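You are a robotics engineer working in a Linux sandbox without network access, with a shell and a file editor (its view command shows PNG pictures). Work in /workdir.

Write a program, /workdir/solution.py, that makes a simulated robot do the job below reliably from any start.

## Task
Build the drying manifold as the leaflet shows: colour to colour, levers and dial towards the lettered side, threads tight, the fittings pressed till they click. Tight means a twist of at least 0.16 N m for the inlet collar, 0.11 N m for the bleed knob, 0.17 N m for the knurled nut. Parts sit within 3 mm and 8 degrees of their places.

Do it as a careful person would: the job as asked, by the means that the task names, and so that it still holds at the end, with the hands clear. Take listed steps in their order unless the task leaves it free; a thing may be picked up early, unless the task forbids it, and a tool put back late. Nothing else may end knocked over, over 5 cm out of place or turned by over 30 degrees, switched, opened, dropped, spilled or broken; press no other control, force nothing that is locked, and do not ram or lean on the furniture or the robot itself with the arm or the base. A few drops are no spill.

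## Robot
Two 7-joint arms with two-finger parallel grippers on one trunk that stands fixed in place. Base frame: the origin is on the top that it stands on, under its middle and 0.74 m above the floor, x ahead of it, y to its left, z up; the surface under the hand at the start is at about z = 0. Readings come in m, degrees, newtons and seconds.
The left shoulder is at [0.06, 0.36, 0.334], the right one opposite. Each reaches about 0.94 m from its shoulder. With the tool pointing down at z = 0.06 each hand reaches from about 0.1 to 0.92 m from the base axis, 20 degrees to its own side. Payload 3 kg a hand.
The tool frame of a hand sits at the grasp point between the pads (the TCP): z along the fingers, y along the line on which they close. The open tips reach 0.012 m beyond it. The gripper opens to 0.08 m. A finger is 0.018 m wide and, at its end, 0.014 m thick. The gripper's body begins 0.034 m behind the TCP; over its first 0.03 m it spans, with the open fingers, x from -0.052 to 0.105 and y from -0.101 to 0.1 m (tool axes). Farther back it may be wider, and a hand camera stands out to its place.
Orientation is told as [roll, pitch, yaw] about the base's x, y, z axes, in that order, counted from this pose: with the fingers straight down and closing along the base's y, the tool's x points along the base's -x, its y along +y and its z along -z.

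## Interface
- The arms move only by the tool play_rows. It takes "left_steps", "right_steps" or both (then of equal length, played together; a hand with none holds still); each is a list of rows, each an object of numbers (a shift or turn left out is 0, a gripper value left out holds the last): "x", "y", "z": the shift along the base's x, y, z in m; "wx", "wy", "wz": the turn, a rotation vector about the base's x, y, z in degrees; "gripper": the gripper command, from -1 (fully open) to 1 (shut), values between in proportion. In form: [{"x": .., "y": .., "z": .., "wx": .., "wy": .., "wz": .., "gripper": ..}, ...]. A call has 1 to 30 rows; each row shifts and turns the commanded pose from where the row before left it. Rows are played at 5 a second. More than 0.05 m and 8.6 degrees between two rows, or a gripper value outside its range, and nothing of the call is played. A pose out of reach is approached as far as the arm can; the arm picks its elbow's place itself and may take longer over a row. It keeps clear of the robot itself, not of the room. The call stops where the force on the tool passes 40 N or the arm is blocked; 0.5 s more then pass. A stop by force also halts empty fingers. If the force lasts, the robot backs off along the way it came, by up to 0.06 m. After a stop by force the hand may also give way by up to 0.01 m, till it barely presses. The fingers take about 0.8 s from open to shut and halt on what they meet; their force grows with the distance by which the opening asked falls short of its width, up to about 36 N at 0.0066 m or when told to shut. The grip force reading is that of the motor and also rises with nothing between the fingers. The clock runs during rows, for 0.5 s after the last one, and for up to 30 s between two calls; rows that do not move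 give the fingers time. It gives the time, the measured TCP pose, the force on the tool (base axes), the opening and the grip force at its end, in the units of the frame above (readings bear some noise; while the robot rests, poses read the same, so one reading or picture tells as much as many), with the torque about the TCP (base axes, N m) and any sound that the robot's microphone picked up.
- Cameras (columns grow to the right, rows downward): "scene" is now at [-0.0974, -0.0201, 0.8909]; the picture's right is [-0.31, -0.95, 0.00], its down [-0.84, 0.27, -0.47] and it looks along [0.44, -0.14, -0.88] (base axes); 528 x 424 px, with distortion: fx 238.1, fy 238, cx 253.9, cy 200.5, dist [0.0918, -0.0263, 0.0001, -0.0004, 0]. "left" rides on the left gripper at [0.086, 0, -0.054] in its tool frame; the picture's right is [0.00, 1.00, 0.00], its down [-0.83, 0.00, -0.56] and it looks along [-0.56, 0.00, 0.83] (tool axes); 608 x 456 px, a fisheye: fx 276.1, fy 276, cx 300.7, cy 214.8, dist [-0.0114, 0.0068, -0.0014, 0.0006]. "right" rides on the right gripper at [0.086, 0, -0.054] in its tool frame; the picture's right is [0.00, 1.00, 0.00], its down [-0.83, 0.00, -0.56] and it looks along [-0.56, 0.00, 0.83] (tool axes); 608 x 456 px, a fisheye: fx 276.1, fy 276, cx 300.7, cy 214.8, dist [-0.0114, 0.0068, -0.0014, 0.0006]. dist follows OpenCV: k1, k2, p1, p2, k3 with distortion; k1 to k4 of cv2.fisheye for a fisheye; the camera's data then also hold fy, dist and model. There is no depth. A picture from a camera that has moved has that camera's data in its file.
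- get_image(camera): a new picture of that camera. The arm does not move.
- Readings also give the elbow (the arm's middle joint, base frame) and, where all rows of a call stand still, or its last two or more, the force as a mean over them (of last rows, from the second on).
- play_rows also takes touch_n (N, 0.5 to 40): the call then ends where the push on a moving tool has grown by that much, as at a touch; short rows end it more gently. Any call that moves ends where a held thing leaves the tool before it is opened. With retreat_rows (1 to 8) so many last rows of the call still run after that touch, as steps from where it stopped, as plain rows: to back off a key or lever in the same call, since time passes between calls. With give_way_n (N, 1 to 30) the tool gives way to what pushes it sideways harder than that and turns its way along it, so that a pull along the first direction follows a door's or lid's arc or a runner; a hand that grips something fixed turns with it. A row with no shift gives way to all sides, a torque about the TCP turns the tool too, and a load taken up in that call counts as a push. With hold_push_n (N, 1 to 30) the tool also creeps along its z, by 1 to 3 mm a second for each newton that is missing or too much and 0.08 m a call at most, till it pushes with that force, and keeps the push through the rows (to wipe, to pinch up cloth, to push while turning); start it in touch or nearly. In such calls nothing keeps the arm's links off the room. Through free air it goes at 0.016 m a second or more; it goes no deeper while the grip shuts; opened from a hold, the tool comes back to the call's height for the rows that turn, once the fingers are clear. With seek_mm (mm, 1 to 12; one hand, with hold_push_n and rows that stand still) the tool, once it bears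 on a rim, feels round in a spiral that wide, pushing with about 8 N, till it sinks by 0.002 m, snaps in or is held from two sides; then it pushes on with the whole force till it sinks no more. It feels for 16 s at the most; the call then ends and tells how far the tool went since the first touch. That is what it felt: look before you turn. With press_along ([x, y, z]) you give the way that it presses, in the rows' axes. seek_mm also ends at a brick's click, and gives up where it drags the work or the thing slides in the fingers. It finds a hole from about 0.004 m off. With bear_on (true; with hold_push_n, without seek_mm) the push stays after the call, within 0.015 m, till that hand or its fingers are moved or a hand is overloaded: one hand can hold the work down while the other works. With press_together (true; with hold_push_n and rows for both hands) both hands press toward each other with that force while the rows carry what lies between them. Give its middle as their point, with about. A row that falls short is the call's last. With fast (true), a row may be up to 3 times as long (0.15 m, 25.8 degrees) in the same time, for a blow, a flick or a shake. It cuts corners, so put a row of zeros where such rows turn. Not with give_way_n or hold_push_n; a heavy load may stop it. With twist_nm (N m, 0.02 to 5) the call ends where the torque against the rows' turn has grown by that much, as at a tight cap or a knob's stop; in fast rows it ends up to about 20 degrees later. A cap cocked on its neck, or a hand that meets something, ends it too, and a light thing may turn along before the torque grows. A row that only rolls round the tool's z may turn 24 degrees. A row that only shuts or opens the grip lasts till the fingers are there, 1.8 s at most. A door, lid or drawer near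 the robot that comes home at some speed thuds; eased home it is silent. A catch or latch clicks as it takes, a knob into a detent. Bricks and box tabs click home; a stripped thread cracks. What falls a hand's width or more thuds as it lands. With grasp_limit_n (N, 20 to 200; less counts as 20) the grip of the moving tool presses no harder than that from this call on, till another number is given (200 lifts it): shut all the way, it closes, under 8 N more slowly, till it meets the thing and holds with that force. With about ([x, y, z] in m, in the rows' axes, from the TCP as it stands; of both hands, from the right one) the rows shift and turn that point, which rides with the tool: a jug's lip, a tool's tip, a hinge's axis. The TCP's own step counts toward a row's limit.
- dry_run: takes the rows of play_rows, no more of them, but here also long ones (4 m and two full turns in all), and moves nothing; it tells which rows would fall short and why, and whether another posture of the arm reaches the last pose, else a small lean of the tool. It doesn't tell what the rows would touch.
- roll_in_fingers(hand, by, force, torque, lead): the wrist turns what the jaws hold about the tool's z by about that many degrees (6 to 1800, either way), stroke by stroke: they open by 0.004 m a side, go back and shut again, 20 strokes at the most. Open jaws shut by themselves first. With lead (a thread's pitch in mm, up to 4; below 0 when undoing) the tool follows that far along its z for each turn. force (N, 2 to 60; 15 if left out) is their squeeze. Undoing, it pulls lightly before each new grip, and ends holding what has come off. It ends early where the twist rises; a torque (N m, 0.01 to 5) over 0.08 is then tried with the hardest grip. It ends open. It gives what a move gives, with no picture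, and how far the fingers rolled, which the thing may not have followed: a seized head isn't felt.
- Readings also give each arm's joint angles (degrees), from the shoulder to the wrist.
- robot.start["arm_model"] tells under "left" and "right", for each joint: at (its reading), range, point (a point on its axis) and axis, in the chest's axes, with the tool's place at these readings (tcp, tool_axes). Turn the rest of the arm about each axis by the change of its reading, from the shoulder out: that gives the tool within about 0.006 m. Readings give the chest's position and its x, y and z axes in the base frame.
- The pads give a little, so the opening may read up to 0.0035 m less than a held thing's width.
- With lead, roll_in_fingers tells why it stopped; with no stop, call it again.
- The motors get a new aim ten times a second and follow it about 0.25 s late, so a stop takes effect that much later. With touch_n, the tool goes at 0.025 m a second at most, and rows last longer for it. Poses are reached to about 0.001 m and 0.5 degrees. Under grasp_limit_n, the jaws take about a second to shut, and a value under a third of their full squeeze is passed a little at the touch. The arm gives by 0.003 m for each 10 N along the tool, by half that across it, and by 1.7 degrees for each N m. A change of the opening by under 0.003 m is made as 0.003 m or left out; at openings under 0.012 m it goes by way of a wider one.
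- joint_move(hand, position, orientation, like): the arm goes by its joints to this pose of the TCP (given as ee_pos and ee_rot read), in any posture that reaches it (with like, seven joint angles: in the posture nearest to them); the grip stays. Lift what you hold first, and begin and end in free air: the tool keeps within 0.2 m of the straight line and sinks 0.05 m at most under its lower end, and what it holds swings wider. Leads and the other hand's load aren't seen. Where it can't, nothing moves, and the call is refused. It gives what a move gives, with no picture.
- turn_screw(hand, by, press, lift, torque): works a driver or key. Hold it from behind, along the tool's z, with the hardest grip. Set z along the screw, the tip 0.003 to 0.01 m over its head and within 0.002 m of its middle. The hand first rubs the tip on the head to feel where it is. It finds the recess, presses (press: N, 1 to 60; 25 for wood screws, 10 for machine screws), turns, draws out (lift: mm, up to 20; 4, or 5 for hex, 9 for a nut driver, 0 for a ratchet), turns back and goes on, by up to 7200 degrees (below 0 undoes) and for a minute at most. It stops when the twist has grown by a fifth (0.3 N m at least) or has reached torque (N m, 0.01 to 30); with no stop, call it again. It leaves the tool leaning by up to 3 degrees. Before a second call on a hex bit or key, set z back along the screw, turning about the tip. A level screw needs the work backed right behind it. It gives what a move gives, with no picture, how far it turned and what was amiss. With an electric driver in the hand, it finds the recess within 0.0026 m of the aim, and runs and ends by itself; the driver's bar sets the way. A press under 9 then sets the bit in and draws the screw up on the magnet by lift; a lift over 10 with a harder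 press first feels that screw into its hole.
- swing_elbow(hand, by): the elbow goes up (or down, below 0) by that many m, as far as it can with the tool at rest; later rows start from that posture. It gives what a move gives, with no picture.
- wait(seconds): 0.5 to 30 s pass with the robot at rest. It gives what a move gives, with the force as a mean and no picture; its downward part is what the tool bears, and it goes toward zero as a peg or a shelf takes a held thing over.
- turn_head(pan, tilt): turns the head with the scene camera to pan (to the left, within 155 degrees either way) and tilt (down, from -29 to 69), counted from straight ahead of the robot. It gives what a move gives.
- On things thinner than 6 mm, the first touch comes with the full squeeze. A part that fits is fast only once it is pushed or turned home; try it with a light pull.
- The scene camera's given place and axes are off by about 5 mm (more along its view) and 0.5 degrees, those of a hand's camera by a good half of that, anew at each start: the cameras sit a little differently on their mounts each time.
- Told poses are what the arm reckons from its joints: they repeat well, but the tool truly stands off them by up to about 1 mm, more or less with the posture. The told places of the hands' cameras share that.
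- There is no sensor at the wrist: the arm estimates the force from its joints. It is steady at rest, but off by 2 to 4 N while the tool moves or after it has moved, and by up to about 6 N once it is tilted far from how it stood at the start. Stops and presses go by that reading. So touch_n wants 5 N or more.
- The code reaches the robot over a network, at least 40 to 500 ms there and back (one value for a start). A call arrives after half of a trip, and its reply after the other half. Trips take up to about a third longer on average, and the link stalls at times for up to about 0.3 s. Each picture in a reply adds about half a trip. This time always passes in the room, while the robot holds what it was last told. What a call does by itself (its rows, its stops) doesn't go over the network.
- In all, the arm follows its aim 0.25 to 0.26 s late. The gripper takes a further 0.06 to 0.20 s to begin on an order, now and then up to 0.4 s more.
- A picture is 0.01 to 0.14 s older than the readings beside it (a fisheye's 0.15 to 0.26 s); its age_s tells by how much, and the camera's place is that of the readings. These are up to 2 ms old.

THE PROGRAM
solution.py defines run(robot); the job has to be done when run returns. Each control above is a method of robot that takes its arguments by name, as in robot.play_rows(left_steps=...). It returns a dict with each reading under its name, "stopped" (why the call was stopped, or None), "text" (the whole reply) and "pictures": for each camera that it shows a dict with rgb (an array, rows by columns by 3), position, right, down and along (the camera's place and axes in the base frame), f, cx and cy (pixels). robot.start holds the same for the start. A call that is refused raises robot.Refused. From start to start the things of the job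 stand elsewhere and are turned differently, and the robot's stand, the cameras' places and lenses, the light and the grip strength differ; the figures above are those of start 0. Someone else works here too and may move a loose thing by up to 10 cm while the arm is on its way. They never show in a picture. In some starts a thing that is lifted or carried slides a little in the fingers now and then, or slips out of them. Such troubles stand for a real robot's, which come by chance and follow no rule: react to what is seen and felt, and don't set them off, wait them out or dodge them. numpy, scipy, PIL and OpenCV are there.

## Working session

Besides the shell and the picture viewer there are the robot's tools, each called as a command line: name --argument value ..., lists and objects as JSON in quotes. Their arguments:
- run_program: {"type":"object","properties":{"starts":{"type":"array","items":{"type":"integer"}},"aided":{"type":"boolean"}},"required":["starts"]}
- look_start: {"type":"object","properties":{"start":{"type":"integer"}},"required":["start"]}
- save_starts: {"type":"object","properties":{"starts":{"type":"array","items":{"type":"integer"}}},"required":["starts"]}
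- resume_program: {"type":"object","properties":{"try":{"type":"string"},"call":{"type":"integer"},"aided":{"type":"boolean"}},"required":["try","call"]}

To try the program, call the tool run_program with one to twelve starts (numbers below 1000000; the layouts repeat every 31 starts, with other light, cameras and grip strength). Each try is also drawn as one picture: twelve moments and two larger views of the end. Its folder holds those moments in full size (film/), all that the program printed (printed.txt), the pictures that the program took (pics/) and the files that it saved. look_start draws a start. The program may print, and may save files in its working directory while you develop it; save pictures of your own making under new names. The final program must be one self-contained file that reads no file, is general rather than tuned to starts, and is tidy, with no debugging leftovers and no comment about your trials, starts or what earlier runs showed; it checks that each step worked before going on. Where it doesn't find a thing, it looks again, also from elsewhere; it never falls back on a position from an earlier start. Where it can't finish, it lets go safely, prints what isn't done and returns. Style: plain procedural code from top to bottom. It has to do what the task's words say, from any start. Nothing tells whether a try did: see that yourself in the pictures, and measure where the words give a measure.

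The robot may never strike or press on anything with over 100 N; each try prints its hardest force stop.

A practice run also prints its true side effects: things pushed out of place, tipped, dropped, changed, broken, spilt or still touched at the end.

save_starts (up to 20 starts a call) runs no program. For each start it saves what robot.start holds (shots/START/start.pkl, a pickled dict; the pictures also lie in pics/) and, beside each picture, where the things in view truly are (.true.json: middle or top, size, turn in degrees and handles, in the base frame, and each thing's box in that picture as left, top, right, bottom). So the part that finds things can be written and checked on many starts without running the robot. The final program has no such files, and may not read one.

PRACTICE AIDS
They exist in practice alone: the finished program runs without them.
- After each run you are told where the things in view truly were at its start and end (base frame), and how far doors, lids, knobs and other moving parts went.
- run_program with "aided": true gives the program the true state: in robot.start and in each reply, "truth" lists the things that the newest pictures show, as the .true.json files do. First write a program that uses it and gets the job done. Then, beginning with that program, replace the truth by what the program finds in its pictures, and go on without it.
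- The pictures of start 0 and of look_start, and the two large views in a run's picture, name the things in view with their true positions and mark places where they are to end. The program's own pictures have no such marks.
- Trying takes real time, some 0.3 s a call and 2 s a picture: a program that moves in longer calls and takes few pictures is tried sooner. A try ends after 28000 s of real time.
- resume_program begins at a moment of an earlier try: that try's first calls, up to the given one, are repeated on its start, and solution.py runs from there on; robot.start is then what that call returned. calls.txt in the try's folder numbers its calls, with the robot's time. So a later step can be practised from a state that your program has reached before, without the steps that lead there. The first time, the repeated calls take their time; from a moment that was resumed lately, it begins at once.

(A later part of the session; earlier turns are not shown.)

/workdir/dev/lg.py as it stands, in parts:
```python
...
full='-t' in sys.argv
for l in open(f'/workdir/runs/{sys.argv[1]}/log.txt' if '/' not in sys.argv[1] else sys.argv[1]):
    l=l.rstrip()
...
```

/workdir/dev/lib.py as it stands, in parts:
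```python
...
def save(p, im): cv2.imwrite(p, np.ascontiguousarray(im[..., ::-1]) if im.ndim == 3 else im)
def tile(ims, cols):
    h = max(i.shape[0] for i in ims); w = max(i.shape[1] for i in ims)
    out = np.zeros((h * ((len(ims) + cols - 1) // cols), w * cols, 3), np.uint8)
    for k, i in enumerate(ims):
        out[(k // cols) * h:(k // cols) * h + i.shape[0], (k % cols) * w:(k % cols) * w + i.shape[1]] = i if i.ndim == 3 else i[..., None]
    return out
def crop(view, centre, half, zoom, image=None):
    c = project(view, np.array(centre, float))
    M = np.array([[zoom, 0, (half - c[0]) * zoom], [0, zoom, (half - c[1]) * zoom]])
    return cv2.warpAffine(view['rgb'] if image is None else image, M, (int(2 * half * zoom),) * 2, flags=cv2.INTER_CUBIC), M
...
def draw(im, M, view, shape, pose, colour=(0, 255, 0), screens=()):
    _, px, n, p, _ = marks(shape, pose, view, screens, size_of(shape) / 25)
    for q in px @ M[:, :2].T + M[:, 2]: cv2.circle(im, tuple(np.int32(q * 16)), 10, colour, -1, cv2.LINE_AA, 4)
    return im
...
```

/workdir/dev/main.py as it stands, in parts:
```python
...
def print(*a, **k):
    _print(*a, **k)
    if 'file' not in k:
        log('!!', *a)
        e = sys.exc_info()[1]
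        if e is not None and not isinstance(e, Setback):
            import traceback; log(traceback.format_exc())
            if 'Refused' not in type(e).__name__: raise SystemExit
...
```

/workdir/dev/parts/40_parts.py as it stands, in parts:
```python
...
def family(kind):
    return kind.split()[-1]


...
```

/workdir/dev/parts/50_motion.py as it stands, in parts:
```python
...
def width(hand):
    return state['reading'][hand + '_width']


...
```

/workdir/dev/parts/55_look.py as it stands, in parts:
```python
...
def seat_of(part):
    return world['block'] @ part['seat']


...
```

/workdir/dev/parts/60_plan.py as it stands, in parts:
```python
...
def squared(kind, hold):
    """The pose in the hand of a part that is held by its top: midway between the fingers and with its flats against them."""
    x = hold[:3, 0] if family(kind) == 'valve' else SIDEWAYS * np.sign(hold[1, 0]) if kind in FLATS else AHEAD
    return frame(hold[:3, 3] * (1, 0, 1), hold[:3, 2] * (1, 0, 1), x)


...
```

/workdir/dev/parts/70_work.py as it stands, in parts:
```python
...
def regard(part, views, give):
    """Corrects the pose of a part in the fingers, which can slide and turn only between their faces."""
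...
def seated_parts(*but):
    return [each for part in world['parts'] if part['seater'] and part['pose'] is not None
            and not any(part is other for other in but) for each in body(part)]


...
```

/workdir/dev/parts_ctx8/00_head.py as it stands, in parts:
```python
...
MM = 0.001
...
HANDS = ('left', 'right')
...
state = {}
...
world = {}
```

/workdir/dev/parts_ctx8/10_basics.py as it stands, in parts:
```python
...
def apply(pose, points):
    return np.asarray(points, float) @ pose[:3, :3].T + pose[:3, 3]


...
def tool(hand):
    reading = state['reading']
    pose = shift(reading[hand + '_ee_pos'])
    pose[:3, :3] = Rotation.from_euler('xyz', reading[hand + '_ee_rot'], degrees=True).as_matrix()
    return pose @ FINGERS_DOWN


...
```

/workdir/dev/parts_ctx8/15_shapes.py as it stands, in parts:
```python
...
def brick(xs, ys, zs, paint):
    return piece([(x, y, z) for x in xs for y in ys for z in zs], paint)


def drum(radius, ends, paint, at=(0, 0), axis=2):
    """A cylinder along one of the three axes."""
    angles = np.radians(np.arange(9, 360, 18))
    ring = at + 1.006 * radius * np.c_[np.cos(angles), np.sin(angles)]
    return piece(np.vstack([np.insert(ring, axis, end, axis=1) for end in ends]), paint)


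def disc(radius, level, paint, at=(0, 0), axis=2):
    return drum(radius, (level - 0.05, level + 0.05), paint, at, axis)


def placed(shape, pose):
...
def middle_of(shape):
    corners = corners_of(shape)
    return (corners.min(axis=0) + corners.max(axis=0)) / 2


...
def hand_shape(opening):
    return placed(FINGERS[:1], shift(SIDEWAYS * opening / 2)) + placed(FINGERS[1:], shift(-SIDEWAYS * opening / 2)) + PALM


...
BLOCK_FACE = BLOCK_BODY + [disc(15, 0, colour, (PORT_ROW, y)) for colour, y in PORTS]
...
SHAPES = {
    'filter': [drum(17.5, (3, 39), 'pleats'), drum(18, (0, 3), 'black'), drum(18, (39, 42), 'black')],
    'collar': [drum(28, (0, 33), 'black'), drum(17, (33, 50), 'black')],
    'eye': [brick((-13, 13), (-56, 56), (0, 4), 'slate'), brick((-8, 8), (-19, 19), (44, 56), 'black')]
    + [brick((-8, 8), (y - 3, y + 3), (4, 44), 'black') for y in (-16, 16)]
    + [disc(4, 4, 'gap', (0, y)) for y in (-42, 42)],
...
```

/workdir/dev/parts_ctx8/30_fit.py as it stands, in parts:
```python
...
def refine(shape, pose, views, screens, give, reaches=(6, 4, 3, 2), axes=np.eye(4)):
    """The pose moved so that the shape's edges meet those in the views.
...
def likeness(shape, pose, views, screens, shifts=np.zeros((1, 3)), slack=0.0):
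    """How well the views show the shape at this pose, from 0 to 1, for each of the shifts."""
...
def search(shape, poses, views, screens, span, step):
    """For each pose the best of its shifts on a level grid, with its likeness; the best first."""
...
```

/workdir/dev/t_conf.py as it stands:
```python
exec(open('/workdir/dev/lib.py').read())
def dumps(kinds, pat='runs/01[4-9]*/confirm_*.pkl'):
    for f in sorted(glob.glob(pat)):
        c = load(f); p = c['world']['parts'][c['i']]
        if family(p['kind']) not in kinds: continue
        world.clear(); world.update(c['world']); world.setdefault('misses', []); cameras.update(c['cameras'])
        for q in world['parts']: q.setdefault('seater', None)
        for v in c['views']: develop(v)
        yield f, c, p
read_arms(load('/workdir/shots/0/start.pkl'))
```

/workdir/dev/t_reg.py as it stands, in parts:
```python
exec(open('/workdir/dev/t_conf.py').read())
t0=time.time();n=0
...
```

View /tmp/a.png

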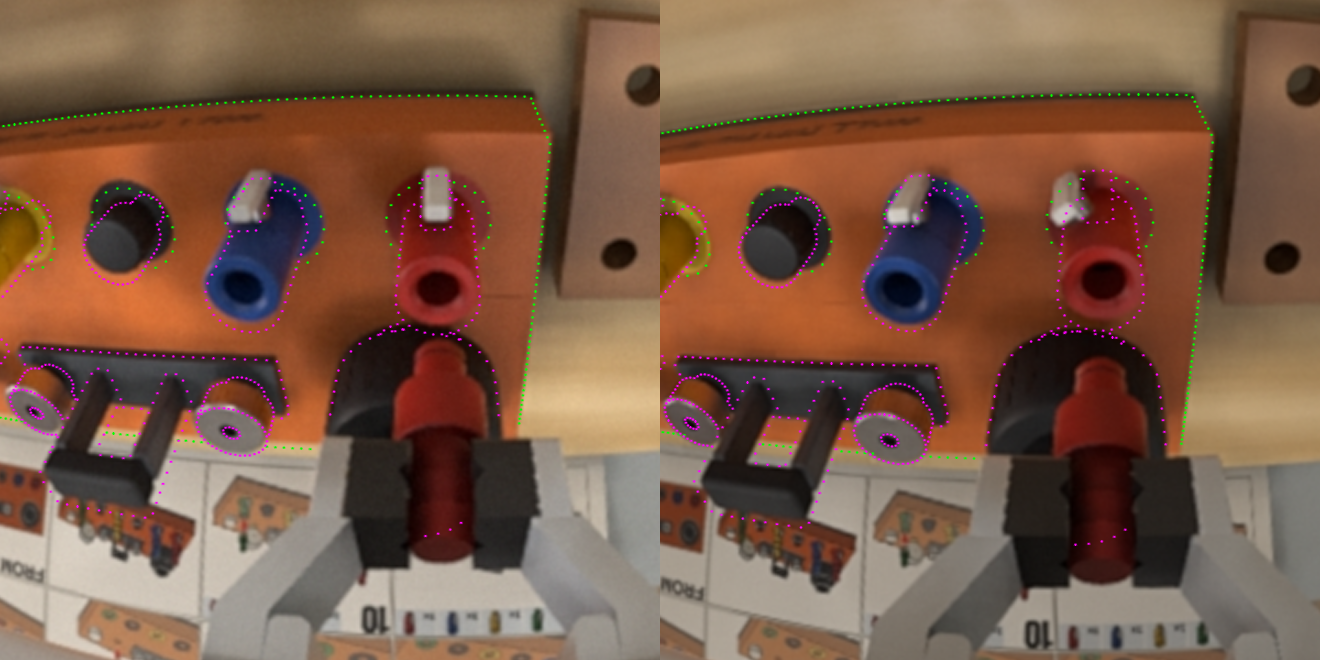

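```bash
cd /workdir && export OMP_NUM_THREADS=1 OPENBLAS_NUM_THREADS=1; grep -n "^PAINTS" -B3 -A14 dev/parts/20_camera.py | cut -c1-200; cat > /tmp/t.py <<'EOF'
exec(open('/workdir/dev/t_conf.py').read())
def entered(f):
    run,n=re.match(r'(.*)/regard_(\d+)',f).groups(); L=open(run+'/log.txt').read().split(f'regard after pic{int(n)} ')[1].split('\n')
    for l in L[1:]:
        if l.startswith(('  regard','==','!!','  handed')): return None
        if "'hold_push_n': 4" in l: 
            p=np.array(re.search(r' p\[(.*?)\]',l)[1].split(),float); F=np.array(eval(re.search(r' f(\[.*?\])',l)[1])); return p[:2]+0.15*F[:2]
E=[]
for f,c,p in dumps(['tail'],'runs/02[46]*/regard_*.pkl'):
    state['reading']=c['reading']; v=c['views']
    if len(v)>1: continue
    got=entered(f)
    if got is None: continue
    at=tool(p['hand']); foot=(at@squared(p['kind'],p['hold']))[:3,3]; off=(at[:3,3]-foot)[:2]*1000
    valve=[q for q in world['parts'] if q['kind']==p['kind'].replace('tail','valve')][0]
    sc=seated_parts(valve)+placed(SHAPES[p['kind']],at@p['hold'])
    col=p['kind'].split()[0]; row=[seat_of(p)[:2,3]*1000+off-got]; s=[]
    for shape in ([disc(5.3,13,'hole')],[disc(5.3,13.05,'hole'),drum(10,(-20,13),col)],[disc(5.3,13,'gap')]):
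        pose=search(shape,[seat_of(p)],v,sc,0.005,MM)[0][1]
        pose=refine(shape,pose,v,sc,(2*MM,2*MM,1e-6,1e-3,1e-3,1e-3),(4,3,2))
        row.append(pose[:2,3]*1000+off-got); s.append(likeness(shape,pose,v,sc)[0])
    E.append(row); print(f[5:-4],col,p['hand'][0],f'{at[0,0]:.1f}',*[np.round(r,1) for r in row],np.array(s))
E=np.array(E); print(E.mean(0),E.std(0),np.sqrt((E**2).sum(2).mean(0)))
EOF
python /tmp/t.py | tail -45
```

```text
34-
35-# Each paint: its hue and how far that may stray, its ranges of saturation and brightness, the weight of its
36-# edges, and how it stands out: by its colour, by being darker, or by any contrast.
37:PAINTS = {
38-    'red': (0, 10, (0.48, 2), (0.1, 9), 1, 'colour'),
39-    'yellow': (45, 9, (0.62, 2), (0.15, 9), 1, 'colour'),
40-    'green': (125, 40, (0.3, 2), (0.08, 9), 1, 'colour'),
41-    'blue': (222, 25, (0.36, 2), (0.1, 9), 1, 'colour'),
42-    'orange': (18, 8, (0.58, 2), (0.15, 9), 1, 'colour'),
43-    'wood': (37, 9, (0.24, 0.6), (0.2, 9), 1, 'colour'),
44-    'rack': (25, 6, (0.35, 0.66), (0.15, 9), 0.5, 'contrast'),
45-    'brass': (42, 12, (0.62, 2), (0.12, 9), 1.5, 'colour'),
46-    'coloured': (0, 999, (0.3, 2), (0.05, 9), 1, 'colour'),
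47-    'black': (0, 999, (-1, 0.5), (-1, 0.33), 1, 'darker'),
48-    'slate': (0, 999, (-1, 0.35), (-1, 0.55), 1, 'contrast'),
49-    'steel': (0, 999, (-1, 0.27), (0.14, 9), 1, 'contrast'),
50-    'white': (0, 999, (-1, 0.2), (0.4, 9), 1, 'contrast'),
51-    'pleats': (0, 999, (-1, 0.45), (0.15, 9), 0.5, 'contrast'),
024_start84/regard_143 yellow l -1.0 [ 0.3 -0.8] [-2.1 -0.6] [-1.4 -0.8] [-2.1 -0.6] [0.85 0.66 0.69]
024_start84/regard_151 green r -1.0 [-1.   0.7] [-2.9  0.9] [-2.7  1. ] [-2.9  0.9] [0.85 0.62 0.69]
026_start109/regard_133 red r -1.0 [1.1 0.5] [-3.3  0.8] [-2.8  0.8] [-3.3  0.8] [0.85 0.57 0.69]
026_start109/regard_148 blue r -1.0 [2.7 1.4] [-0.5  1.9] [0. 2.] [-0.5  1.9] [0.85 0.62 0.7 ]
026_start109/regard_158 yellow r -1.0 [1.2 1.4] [-1.   1.5] [-0.4  1.4] [-1.   1.5] [0.85 0.66 0.69]
026_start109/regard_165 green l -1.0 [0.2 0.6] [-2.1 -0.1] [-2.  -0.2] [-2.2 -0.1] [0.85 0.58 0.7 ]
026_start110/regard_169 red r -1.0 [-0.5  0.5] [-2.2  0.5] [-1.8  0.5] [-2.2  0.5] [0.85 0.61 0.7 ]
026_start110/regard_179 blue l -1.0 [-1.2 -0.3] [-2.3 -0.6] [-2.2 -0.6] [-2.3 -0.6] [0.85 0.58 0.7 ]
026_start110/regard_186 yellow r -1.0 [-1.2 -0.5] [-1.9 -0.3] [-1.6 -0.3] [-1.9 -0.2] [0.85 0.67 0.7 ]
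026_start110/regard_194 green r -1.0 [0.4 0.7] [-1.1  0.5] [-0.7  0.6] [-1.1  0.5] [0.85 0.59 0.7 ]
026_start111/regard_133 red l -1.0 [-0.1  0.6] [-2.5  0.8] [-1.9  0.8] [-2.5  0.8] [0.85 0.59 0.69]
026_start111/regard_138 blue l -1.0 [0.1 0.7] [-2.8  0. ] [-2.4  0.2] [-2.8  0. ] [0.85 0.6  0.7 ]
026_start111/regard_151 yellow l -1.0 [-1.2  1.1] [-3.8  1.1] [-3.1  1.1] [-3.8  1.1] [0.85 0.66 0.69]
026_start111/regard_161 green r -1.0 [-0.7  0.6] [-2.2  0.8] [-2.   0.7] [-2.2  0.8] [0.85 0.6  0.69]
026_start112/regard_137 red l -1.0 [-0.1  0.1] [-1.7  0.1] [-1.   0.2] [-1.7  0.1] [0.85 0.62 0.69]
026_start112/regard_142 blue l -1.0 [-0.5  0.2] [-3.   0.1] [-2.6  0.2] [-3.   0.1] [0.85 0.6  0.69]
026_start112/regard_149 yellow r -1.0 [ 0.1 -0.6] [-1.6 -0.6] [-0.9 -0.6] [-1.6 -0.6] [0.85 0.65 0.7 ]
026_start112/regard_156 green r -1.0 [ 0.1 -0.3] [-2.2 -0.5] [-2.  -0.4] [-2.2 -0.5] [0.85 0.59 0.69]
026_start113/regard_152 red r -1.0 [ 0.6 -0.4] [-3.6 -0.8] [-3.1 -0.7] [-3.6 -0.8] [0.85 0.6  0.69]
026_start113/regard_162 blue r -1.0 [ 0.1 -0.1] [-1.4 -0.4] [-0.9 -0.4] [-1.4 -0.4] [0.85 0.64 0.7 ]
026_start113/regard_172 yellow l -1.0 [ 1.1 -0.6] [-1.  -0.4] [-0.2 -0.4] [-1.  -0.4] [0.85 0.65 0.7 ]
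026_start113/regard_182 green r -1.0 [-1.3  0. ] [-3.2 -0.1] [-3.1  0. ] [-3.2 -0.1] [0.85 0.6  0.69]
026_start114/regard_143 red l -1.0 [-0.7 -0.2] [-5.3  0.7] [-4.9  0.6] [-5.3  0.7] [0.85 0.56 0.7 ]
026_start114/regard_153 blue r -1.0 [-0.3 -0. ] [-2.8  0. ] [-2.2  0.2] [-2.8  0. ] [0.85 0.61 0.69]
026_start114/regard_158 yellow r -1.0 [-0.7  0.5] [-3.   0.4] [-2.2  0.3] [-3.   0.4] [0.85 0.67 0.69]
026_start114/regard_163 green l -1.0 [-0.7  0.4] [-2.7  0.3] [-2.7  0.5] [-2.7  0.3] [0.85 0.59 0.69]
026_start117/regard_123 red l -1.0 [ 0.4 -0.7] [-2.2 -0.4] [-1.6 -0.3] [-2.2 -0.4] [0.85 0.57 0.7 ]
026_start117/regard_128 blue l -1.0 [ 2.4 -0. ] [-0.1 -0.2] [ 0.3 -0.2] [-0.1 -0.2] [0.85 0.59 0.7 ]
026_start117/regard_138 yellow l -1.0 [ 1.4 -0.1] [-0.6  0.1] [ 0.3 -0. ] [-0.6  0.1] [0.85 0.66 0.69]
026_start117/regard_148 green r -1.0 [0.1 0.3] [-2.1  0.3] [-1.9  0.3] [-2.1  0.3] [0.85 0.59 0.69]
026_start119/regard_133 red r -1.0 [0.1 0.2] [-3.4  0.7] [-2.7  0.5] [-3.4  0.7] [0.85 0.6  0.69]
026_start119/regard_143 blue r -1.0 [0.2 0.2] [-3.5 -0.1] [-3.   0.1] [-3.5 -0.1] [0.85 0.61 0.69]
026_start119/regard_157 yellow r -1.0 [ 1.6 -0.4] [-1.3 -0.1] [-0.6 -0.1] [-1.3 -0.1] [0.85 0.66 0.69]
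026_start119/regard_162 green l -1.0 [ 3.2 -1. ] [ 1.3 -0.6] [ 1.5 -0.5] [ 1.3 -0.6] [0.85 0.6  0.7 ]
026_start123/regard_176 red r -1.0 [0.7 0.8] [-2.7  0.5] [-2.1  0.5] [-2.7  0.5] [0.85 0.59 0.69]
026_start123/regard_186 blue r -1.0 [0.9 0.6] [-2.6  1.4] [-2.1  1.6] [-2.6  1.4] [0.85 0.62 0.69]
026_start123/regard_193 yellow l -1.0 [ 0.3 -0.4] [-2.3 -0.4] [-1.7 -0.4] [-2.3 -0.4] [0.85 0.66 0.69]
026_start123/regard_198 green l -1.0 [ 0.5 -0.3] [-2.1 -0.1] [-1.9 -0.1] [-2.1 -0.1] [0.85 0.59 0.69]
[[ 0.32  0.1 ]
 [-2.2   0.06]
 [-1.74  0.1 ]
 [-2.2   0.06]] [[1.07 0.61]
 [1.14 0.71]
 [1.17 0.72]
 [1.14 0.71]] [1.28 2.58 2.23 2.57]
```

```bash
cd /workdir && export OMP_NUM_THREADS=1 OPENBLAS_NUM_THREADS=1; cat > /tmp/t2.py <<'EOF'
src=open('/tmp/t.py').read()
exec(src.split('E=[]')[0])
E={}
for f,c,p in dumps(['tail','valve','knob','stopper','gauge','nut'],'runs/02[46]*/regard_*.pkl'):
    state['reading']=c['reading']; v=c['views']
    if len(v)>1: continue
    got=entered(f)
    if got is None: continue
    at=tool(p['hand']); foot=(at@squared(p['kind'],p['hold']))[:3,3]; off=(at[:3,3]-foot)[:2]*1000
    sc=seated_parts()+placed(SHAPES[p['kind']],at@p['hold']); B=world['block']
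    row=[B]
    give=(3*MM,3*MM,1e-6,1e-3,1e-3,1.5)
    row.append(refine(BLOCK_FACE[1:],B,v,sc,give,(5,3,2.5)))
    row.append(refine([brick((-64,64),(-150,150),(-42,-0.1),'orange')]+BLOCK_FACE[1:],B,v,sc,give,(5,3,2.5)))
    row.append(refine([brick((-64,64),(-150,150),(-38,-0.1),'orange')]+BLOCK_FACE[1:],B,v,sc,give,(5,3,2.5)))
    tr=[t for t in c['truth'] if t['name']=='manifold block']
    R=at[:2,:2]
    E.setdefault(family(p['kind']),[]).append([R.T@((b@p['seat'])[:2,3]*1000+off-got) for b in row]+[R.T@((b[:2,3]-tr[0]['centre'][:2])*1000) for b in row])
for k,e in E.items():
    e=np.array(e); print(k,len(e)); print(' mean',e.mean(0).ravel()); print(' std ',e.std(0).ravel()); print(' max ',abs(e).max(0).ravel())
EOF
python /tmp/t2.py | tail -45
```

```text
nut 41
 mean [-0.5  -0.05 -0.41 -0.08 -0.5  -0.05 -0.5  -0.05 -0.07  0.01 -0.   -0.04 -0.07  0.01 -0.07  0.  ]
 std  [0.68 0.49 0.67 0.54 0.68 0.49 0.69 0.49 0.62 0.61 0.63 0.66 0.63 0.62 0.63 0.62]
 max  [2.03 1.15 1.96 1.11 2.02 1.15 2.03 1.13 2.01 1.74 1.99 1.66 2.04 1.75 2.04 1.75]
knob 18
 mean [-0.45  0.74 -0.52  0.88 -0.53  0.75 -0.4   0.74 -0.09  0.22  0.01  0.32 -0.14  0.22 -0.04  0.22]
 std  [0.83 0.94 0.66 0.91 0.98 0.93 0.73 0.94 0.75 0.58 0.73 0.62 0.81 0.58 0.72 0.58]
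 max  [3.25 3.01 1.99 3.09 3.95 3.02 2.69 3.02 1.87 1.42 1.87 1.6  1.89 1.42 1.88 1.42]
gauge 18
 mean [ 0.38  0.01  0.72  0.1   0.32  0.    0.43  0.01 -0.22 -0.05  0.05 -0.17 -0.27 -0.04 -0.17 -0.06]
 std  [0.92 0.68 0.91 0.67 0.94 0.68 0.91 0.68 0.64 0.66 0.6  0.72 0.66 0.67 0.63 0.67]
 max  [2.77 1.16 2.2  1.18 2.88 1.15 2.71 1.16 1.85 1.27 1.43 1.44 1.95 1.28 1.76 1.29]
stopper 36
 mean [-0.18  0.09  0.27  0.07 -0.1   0.09 -0.11  0.09 -0.34  0.22  0.11  0.17 -0.26  0.23 -0.26  0.21]
 std  [1.05 0.57 0.98 0.59 1.04 0.57 1.03 0.58 0.72 0.61 0.68 0.6  0.72 0.62 0.69 0.61]
 max  [4.53 1.22 4.54 1.31 4.52 1.23 4.51 1.23 1.63 2.08 1.36 1.98 1.51 2.08 1.64 2.07]
valve 68
 mean [-0.18  0.1   0.63  0.15 -0.47  0.11  0.16  0.11 -0.92  0.17 -0.19  0.26 -1.22  0.14 -0.53  0.18]
 std  [0.87 0.61 0.85 0.63 1.   0.61 0.84 0.61 0.67 0.64 0.62 0.67 0.77 0.65 0.65 0.64]
 max  [2.12 1.68 2.53 1.62 2.82 1.73 2.17 1.62 3.59 1.99 1.35 2.26 4.35 1.98 2.88 2.08]
tail 60
 mean [-0.32  0.11  0.69 -0.   -0.77  0.15  0.11  0.09 -1.01  0.26 -0.16  0.23 -1.44  0.3  -0.59  0.25]
 std  [1.07 0.61 1.05 0.62 1.18 0.66 1.01 0.6  0.8  0.68 0.63 0.7  0.94 0.71 0.74 0.67]
 max  [3.21 1.64 2.76 1.84 3.96 1.77 2.9  1.63 3.92 1.65 1.81 1.87 4.7  1.85 3.33 1.66]
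```

```bash
cd /workdir && export OMP_NUM_THREADS=1 OPENBLAS_NUM_THREADS=1; cat > /tmp/t.py <<'EOF'
exec(open('/workdir/dev/t_conf.py').read())
ims=[]
for pat in ('runs/026_start110/regard_163.pkl','runs/026_start109/regard_142.pkl'):
  for f,c,p in dumps(['tail'],pat):
    state['reading']=c['reading']; at=tool(p['hand']); before=at@p['hold']
    regard(p,c['views'],(3 * MM, MM, 3 * MM, 1, 6, 10))
    hands = [each for hand in HANDS for each in placed(hand_shape(width(hand)), tool(hand))[:2]]
    for v in c['views']:
        im,M=crop(v,apply(before,middle_of(SHAPES[p['kind']])),80,3.4)
        draw(im,M,v,SHAPES[p['kind']],before,(0,255,0),hands); draw(im,M,v,SHAPES[p['kind']],at@p['hold'],(255,255,0),hands)
        ims.append(im)
save('/tmp/a.png',tile(ims,2))
EOF
python /tmp/t.py
```

```text
(no output)
```

View /tmp/a.png

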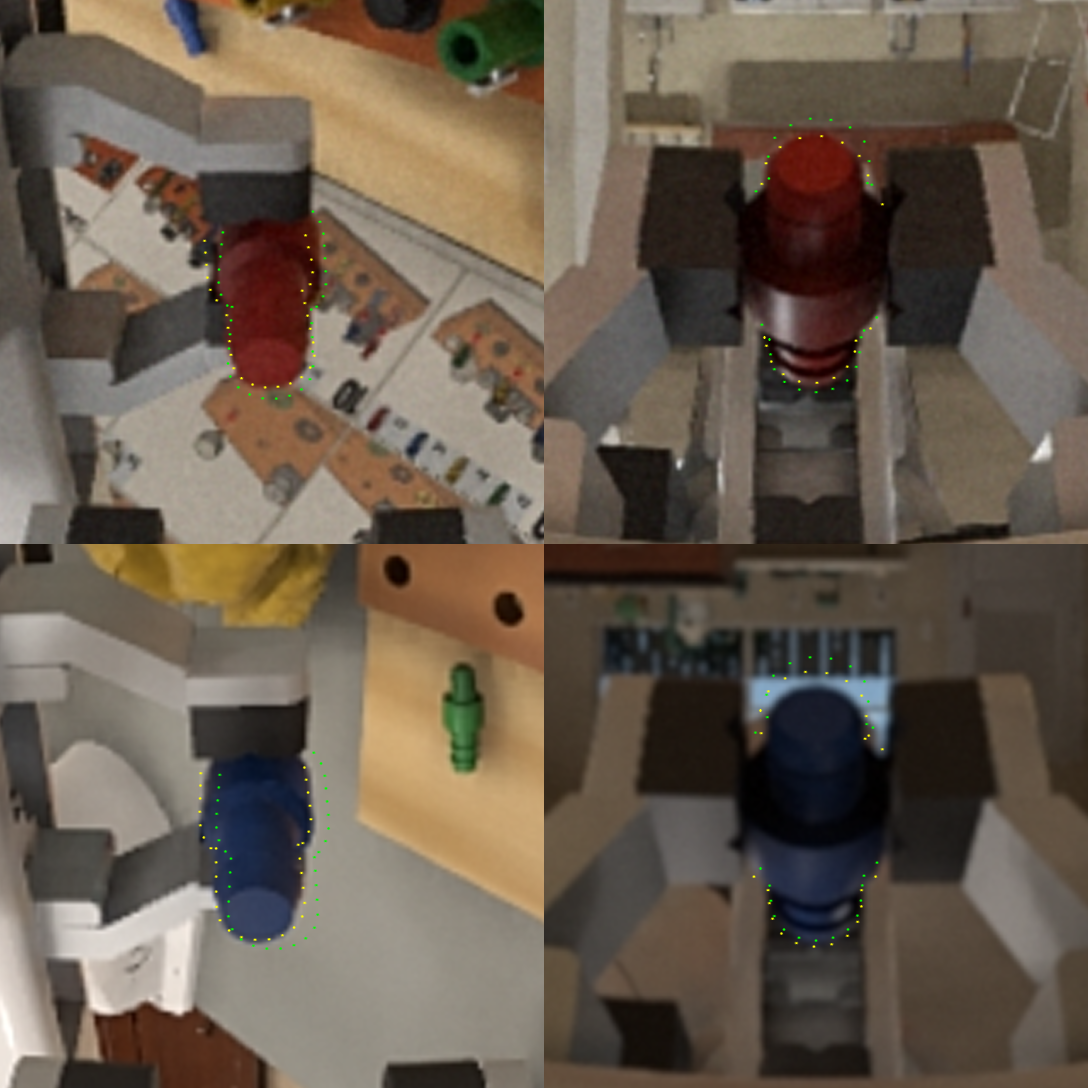

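```bash
cd /workdir && wc -l dev/parts/*.py && cat dev/config.py dev/build.sh dev/ed.py && cat dev/parts/00_head.py dev/parts/10_basics.py
```

```text
   21 dev/parts/00_head.py
  151 dev/parts/10_basics.py
  126 dev/parts/15_shapes.py
   97 dev/parts/20_camera.py
  132 dev/parts/30_fit.py
  102 dev/parts/35_bench.py
  166 dev/parts/40_parts.py
  177 dev/parts/50_motion.py
  146 dev/parts/55_look.py
  326 dev/parts/60_plan.py
  407 dev/parts/70_work.py
 1851 total
RESUME=None
CAP=900
#!/bin/bash
# usage: build.sh [dev main]   (no argument: the final program)
cd /workdir
if [ -z "$1" ]; then cat dev/parts/*.py > solution.py; else cat dev/parts/*.py dev/$1 > solution.py; fi
python -c "import ast;ast.parse(open('/workdir/solution.py').read())" && wc -l solution.py
P='/workdir/dev/parts/'
def sub(path, a, b, new):
    path=path if path.startswith('/') else P+path.removesuffix('.py')+'.py'
    s=open(path).read(); i=s.index(a); j=s.index(b,i+1) if b else len(s)
    open(path,'w').write(s[:i]+new+s[j:])
def rep(path, a, b, n=1):
    path=path if path.startswith('/') else P+path.removesuffix('.py')+'.py'
    s=open(path).read(); assert s.count(a)>=1, 'not found: '+a[:60]
    assert n!=1 or s.count(a)==1, 'ambiguous: '+a[:60]
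    open(path,'w').write(s.replace(a,b))
"""Builds the drying manifold of the leaflet, step by step."""
import heapq
import itertools

import cv2
import numpy as np
from scipy.spatial import ConvexHull
from scipy.spatial.transform import Rotation

MM = 0.001
AHEAD, SIDEWAYS, UP = np.eye(3)
HANDS = ('left', 'right')
OTHER = {'left': 'right', 'right': 'left'}
FINGERS_DOWN = np.diag([-1.0, 1.0, -1.0, 1.0])
MAST = np.array([-0.03, 0])
ELBOW_PULL = np.array([0, 0, 0.2, 0, 0.05, 0, 0])

state = {}
arms = {}
cameras = {name: dict(mount=np.zeros(6), gains=np.ones(3, np.float32)) for name in HANDS + ('scene',)}
world = {}


# ---------------------------------------------------------------- poses

def length(v):
    return np.sqrt(np.einsum('...i,...i', v, v))


def unit(v):
    return np.asarray(v, float) / (length(v)[..., None] + 1e-12)


def cross(a, b):
    a, b = np.asarray(a), np.asarray(b)
    return a[..., [1, 2, 0]] * b[..., [2, 0, 1]] - a[..., [2, 0, 1]] * b[..., [1, 2, 0]]


def shift(v):
    pose = np.eye(4)
    pose[:3, 3] = v
    return pose


def turn(axis, degrees):
    pose = np.eye(4)
    pose[:3, :3] = cv2.Rodrigues(unit(axis) * np.radians(degrees))[0]
    return pose


def frame(origin, z, x):
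    """The pose at origin with this z axis and its x axis as near to x as can be."""
    z = unit(z)
    x = unit(np.asarray(x, float) - z * np.dot(x, z))
    pose = shift(origin)
    pose[:3, :3] = np.stack([x, cross(z, x), z], axis=1)
    return pose


def inverse(pose):
    back = np.eye(4)
    back[:3, :3] = pose[:3, :3].T
    back[:3, 3] = -pose[:3, :3].T @ pose[:3, 3]
    return back


def apply(pose, points):
    return np.asarray(points, float) @ pose[:3, :3].T + pose[:3, 3]


def raised(pose, by):
    return shift(UP * by) @ pose


def spun(pose, rotation):
    """The pose turned about its own origin by a rotation given in base axes."""
    return shift(pose[:3, 3]) @ rotation @ shift(-pose[:3, 3]) @ pose


def gap(a, b):
    """The shift (m) and the rotation vector (degrees) that lead from a to b."""
    rotation = Rotation.from_matrix(b[:3, :3] @ a[:3, :3].T)
    return b[:3, 3] - a[:3, 3], rotation.as_rotvec(degrees=True)


def apart(a, b):
    step, twist = gap(a, b)
    return length(step), length(twist)


def angle_between(a, b):
    return np.degrees(np.arccos(np.clip(np.dot(unit(a), unit(b)), -1, 1)))


def heading(v):
    return np.degrees(np.arctan2(v[1], v[0]))


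def tool_down(position, yaw=0, pitch=0):
    return shift(position) @ turn(UP, yaw) @ turn(SIDEWAYS, pitch) @ FINGERS_DOWN


# ---------------------------------------------------------------- arm model

def tool(hand):
    reading = state['reading']
    pose = shift(reading[hand + '_ee_pos'])
    pose[:3, :3] = Rotation.from_euler('xyz', reading[hand + '_ee_rot'], degrees=True).as_matrix()
    return pose @ FINGERS_DOWN


def joints(hand):
    return np.array(state['reading'][hand + '_joint angles'], float)


def read_arms(start):
    """Keeps each arm's joint axes and limits, in the base frame."""
    chest = shift(start['chest position'])
    chest[:3, :3] = np.transpose(start['chest axes'])
    for hand in HANDS:
        model = start['arm_model'][hand]
        home = shift(model['tcp'])
        home[:3, :3] = np.transpose(model['tool_axes'])
        arms[hand] = dict(points=apply(chest, model['point']), axes=unit(model['axis']) @ chest[:3, :3].T,
                          at=np.array(model['at']), limits=np.array(model['range']).T, home=chest @ home)


def arm_at(hand, angles):
    """The tool pose, the joints' points and their axes at these joint angles."""
    arm = arms[hand]
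    pose, points, axes = np.eye(4), np.empty((7, 3)), np.empty((7, 3))
    for k, by in enumerate(np.radians(angles - arm['at'])):
        point, axis = arm['points'][k], arm['axes'][k]
        points[k], axes[k] = pose[:3, :3] @ point + pose[:3, 3], pose[:3, :3] @ axis
        step = np.eye(4)
        step[:3, :3] = cv2.Rodrigues(axis * by)[0]
        step[:3, 3] = point - step[:3, :3] @ point
        pose = pose @ step
    return pose @ arm['home'], points, axes


def solve_arm(hand, goal, angles, rounds=12):
    """Joint angles near the given ones that reach goal, or None."""
    low, high = arms[hand]['limits']
    for count in range(rounds):
        pose, points, axes = arm_at(hand, angles)
        error = np.r_[goal[:3, 3] - pose[:3, 3], 0.3 * cv2.Rodrigues(goal[:3, :3] @ pose[:3, :3].T)[0][:, 0]]
        if count > 1 and length(error) < 0.0015:
            return angles
        jacobian = np.vstack([cross(axes, pose[:3, 3] - points).T, 0.3 * axes.T])
        pseudo = jacobian.T @ np.linalg.inv(jacobian @ jacobian.T + 2e-4 * np.eye(6))
        ease = np.maximum(low + 20 - angles, 0) - np.maximum(angles - high + 20, 0) - angles * ELBOW_PULL
        step = np.degrees(pseudo @ error) + (np.eye(7) - pseudo @ jacobian) @ ease * 0.6 ** count
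        angles = np.clip(angles + step * min(1, 25 / (abs(step).max() + 1e-9)), low + 1.5, high - 1.5)
    return None


def clear_of_robot(hand, angles):
    """Whether the arm keeps its distance from the head's mast and from the other arm's shoulder."""
    pose, points, _ = arm_at(hand, angles)
    points = np.vstack([points[[3, 5]], apply(pose, [(0, 0, -0.13), (0, 0.08, -0.07), (0, -0.08, -0.07), (0.09, 0, -0.07)])])
    return all((length(points[:, :2] - column) > room).all() for column, room in (
        (MAST, (0.19, 0.11, 0.11, 0.09, 0.09, 0.08)), (arms[OTHER[hand]]['points'][0][:2], (0.3, 0.215, 0.2, 0.13, 0.13, 0.13))))


def follow(hand, path, angles):
    """Whether the arm can keep to a path from these joint angles."""
    for index, pose in enumerate(path):
        angles = solve_arm(hand, pose, angles)
        if angles is None or (index > 0 and not clear_of_robot(hand, angles)):
            return False
    return True
```

```bash
cd /workdir && cat dev/parts/50_motion.py
```

```text
# ---------------------------------------------------------------- moving

CRUISE = 0.135
PARKED = np.array([-20.0, -25, -28, 142, -13, 61, -9])


class Setback(Exception):
    """A step didn't work."""


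def require(condition, trouble):
    if not condition:
        raise Setback(trouble)


def command(name, **arguments):
    state['reading'] = getattr(state['robot'], name)(**arguments)
    heard = str(state['reading'].get('heard'))
    if 'snap' in heard or 'pop' in heard:
        state['clicked'] = heard.rfind('snap') > heard.rfind('pop')
    return state['reading']


def width(hand):
    return state['reading'][hand + '_width']


def row_of(step, twist):
    return {key: float(value) for key, value in zip(('x', 'y', 'z', 'wx', 'wy', 'wz'), np.r_[step, twist])}


def rows_along(start, path, stride=0.048):
    rows = []
    for pose in path:
        step, twist = gap(start, pose)
        count = int(max(length(step) / stride, length(twist) / 8.4)) + 1
        rows += [row_of(step / count, twist / count) for _ in range(count)]
        start = pose
    return rows


def gripper(opening):
    return {'gripper': 1 - opening / 0.04}


def still(count):
    return [{'x': 0.0} for _ in range(count)]


def play(hand, rows, **options):
    for first in range(0, len(rows), 30):
        reply = command('play_rows', **{hand + '_steps': rows[first:first + 30]}, **options)
        if reply['stopped']:
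            break
    return reply


def move(hand, path, opening=None, **options):
    """Goes through the poses of path and tells whether the tool arrived."""
    rows = rows_along(tool(hand), path) + still(2)
    if opening is not None:
        rows[0].update(gripper(opening))
    play(hand, rows, **options)
    distance, angle = apart(tool(hand), path[-1])
    return distance < 4 * MM and angle < 3


def feel(hand, goal, force=6):
    """Goes to goal unless something is in the way; a first stop may be noise, so it tries once more."""
    return move(hand, [goal], touch_n=force) or move(hand, [goal], touch_n=force)


def creep(hand, goal, force):
    """Goes slowly towards goal till it touches something."""
    play(hand, rows_along(tool(hand), [goal], 2 * MM), touch_n=force)


def jaws(hand, opening):
    play(hand, [gripper(opening)] + still(1))


def backed(pose, by):
    return pose @ shift(-UP * by)


def held_by(hand):
    return next((part for part in world['parts'] if part['hand'] == hand), None)


def lift_needed(shape, pose):
    """How far a shape that rides on the tool has to be raised from this pose to pass over everything."""
    lift = max(0, CRUISE - apply(pose, corners_of(shape))[:, 2].min())
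    while 'board' in world and clearance(placed(shape, raised(pose, lift)), placed(LEAFLET, world['board'])) < 0.015:
        lift += 0.02
    return lift


def crossing(hand, start, goal, long_way):
    """Poses that lead from start to goal round the arm's own foot, rolling the short or the long way."""
    swing = angle_between(start[:3, 2], goal[:3, 2])
    axis = cross(start[:3, 2], goal[:3, 2]) + 1e-9 * AHEAD
    rest = inverse(turn(axis, swing) @ start) @ goal
    roll = heading(rest[:3, 0])
    roll -= 360 * np.sign(roll) * long_way
    foot = arms[hand]['points'][0][:2]
    count = int(max(apart(start, goal)[0] / 0.095, np.hypot(swing, roll) / 24.5)) + 1
    path = []
    for part in np.linspace(0, 1, count + 1):
        pose = turn(axis, swing * part) @ start @ turn(UP, roll * part)
        pose[:3, 3] = start[:3, 3] + part * (goal[:3, 3] - start[:3, 3])
        pose[:2, 3] = foot + unit(pose[:2, 3] - foot) * max(0.31 * (0 < part < 1), length(pose[:2, 3] - foot))
        path.append(pose)
    return path


def allowed(hand, path):
    """Whether the robot itself finds a path in reach."""
    rows = [row_of(*gap(a, b)) for a, b in zip([tool(hand)] + path, path)]
    return 'every row is in reach' in state['robot'].dry_run(**{hand + '_steps': rows[:30]})


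def route(hand, goal, onward=(), ask=False):
    """A path up, over everything and down to goal from which the arm can go on through more poses; or None.

    Close to the arm's own foot the tool comes and goes along its own axis."""
    part = held_by(hand)
    shape = hand_shape(0.08) + (placed(SHAPES[part['kind']], part['hold']) if part else [])
    start, end = (backed(pose, 0.1 * (length(pose[:2, 3] - arms[hand]['points'][0][:2]) < 0.22)) for pose in (tool(hand), goal))
    for long_way in (False, True):
        path = crossing(hand, start, end, long_way)
        lifts = np.array([lift_needed(shape, pose) for pose in path])
        levels = lifts + [pose[2, 3] for pose in path]
        levels = np.minimum(np.maximum.accumulate(levels), np.maximum.accumulate(levels[::-1])[::-1])
        path = [raised(pose, level - pose[2, 3]) for pose, level in zip(path, levels)] + [goal]
        if follow(hand, path + list(onward), joints(hand)) and (not ask or allowed(hand, path + list(onward))):
            return path
    return None


def travel(hand, goal, opening=None, onward=()):
    """Takes the tool over everything to goal, feeling its way down at the end."""
    path = route(hand, goal, onward, True)
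    require(path, 'out of reach')
    if goal[2, 3] > CRUISE + 0.04:
        require(move(hand, path, opening), 'stopped on the way')
    else:
        require(move(hand, path[:-1], opening) and feel(hand, goal), 'stopped on the way')


def hoist(hand):
    """Raises the tool well over everything; where a joint's end or the robot's body hinders that, it sidesteps or turns."""
    for _ in range(15):
        pose = tool(hand)
        if pose[2, 3] > 0.3:
            return
        aside = unit(np.r_[0.4, arms[hand]['points'][0][1], 0] - pose[:3, 3] * (1, 1, 0))
        righted = spun(pose, turn(cross(pose[:3, 2], -UP), min(angle_between(pose[:3, 2], -UP), 15)))
        goals = [raised(pose, 0.33 - pose[2, 3])] + [
            shift(aside * by + UP * up) @ each @ turn(UP, roll)
            for by, up in ((0, 0.04), (0.04, 0.04), (0.04, 0.01)) for each in (pose, righted) for roll in (0, 20, -20)]
        goal = next((goal for goal in goals if allowed(hand, [goal])), goals[-1])
        move(hand, [goal])
    raise Setback('the arm cannot rise')


def park(hand):
    """Takes a hand out to its own side, and untwists the arm if need be."""
    side = 1 if hand == 'left' else -1
    spot = tool_down([0.33, 0.68 * side, 0.33], 30 * side)
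    if abs(joints(hand) - PARKED).max() < 40 and apart(tool(hand), spot)[0] < 0.01:
        return
    path = route(hand, spot)
    if not (path and move(hand, path)) or abs(joints(hand) - PARKED).max() >= 40:
        hoist(hand)
        command('joint_move', hand=hand, position=spot[:3, 3].tolist(), orientation=[0, 0, 30 * side], like=PARKED.tolist())
```

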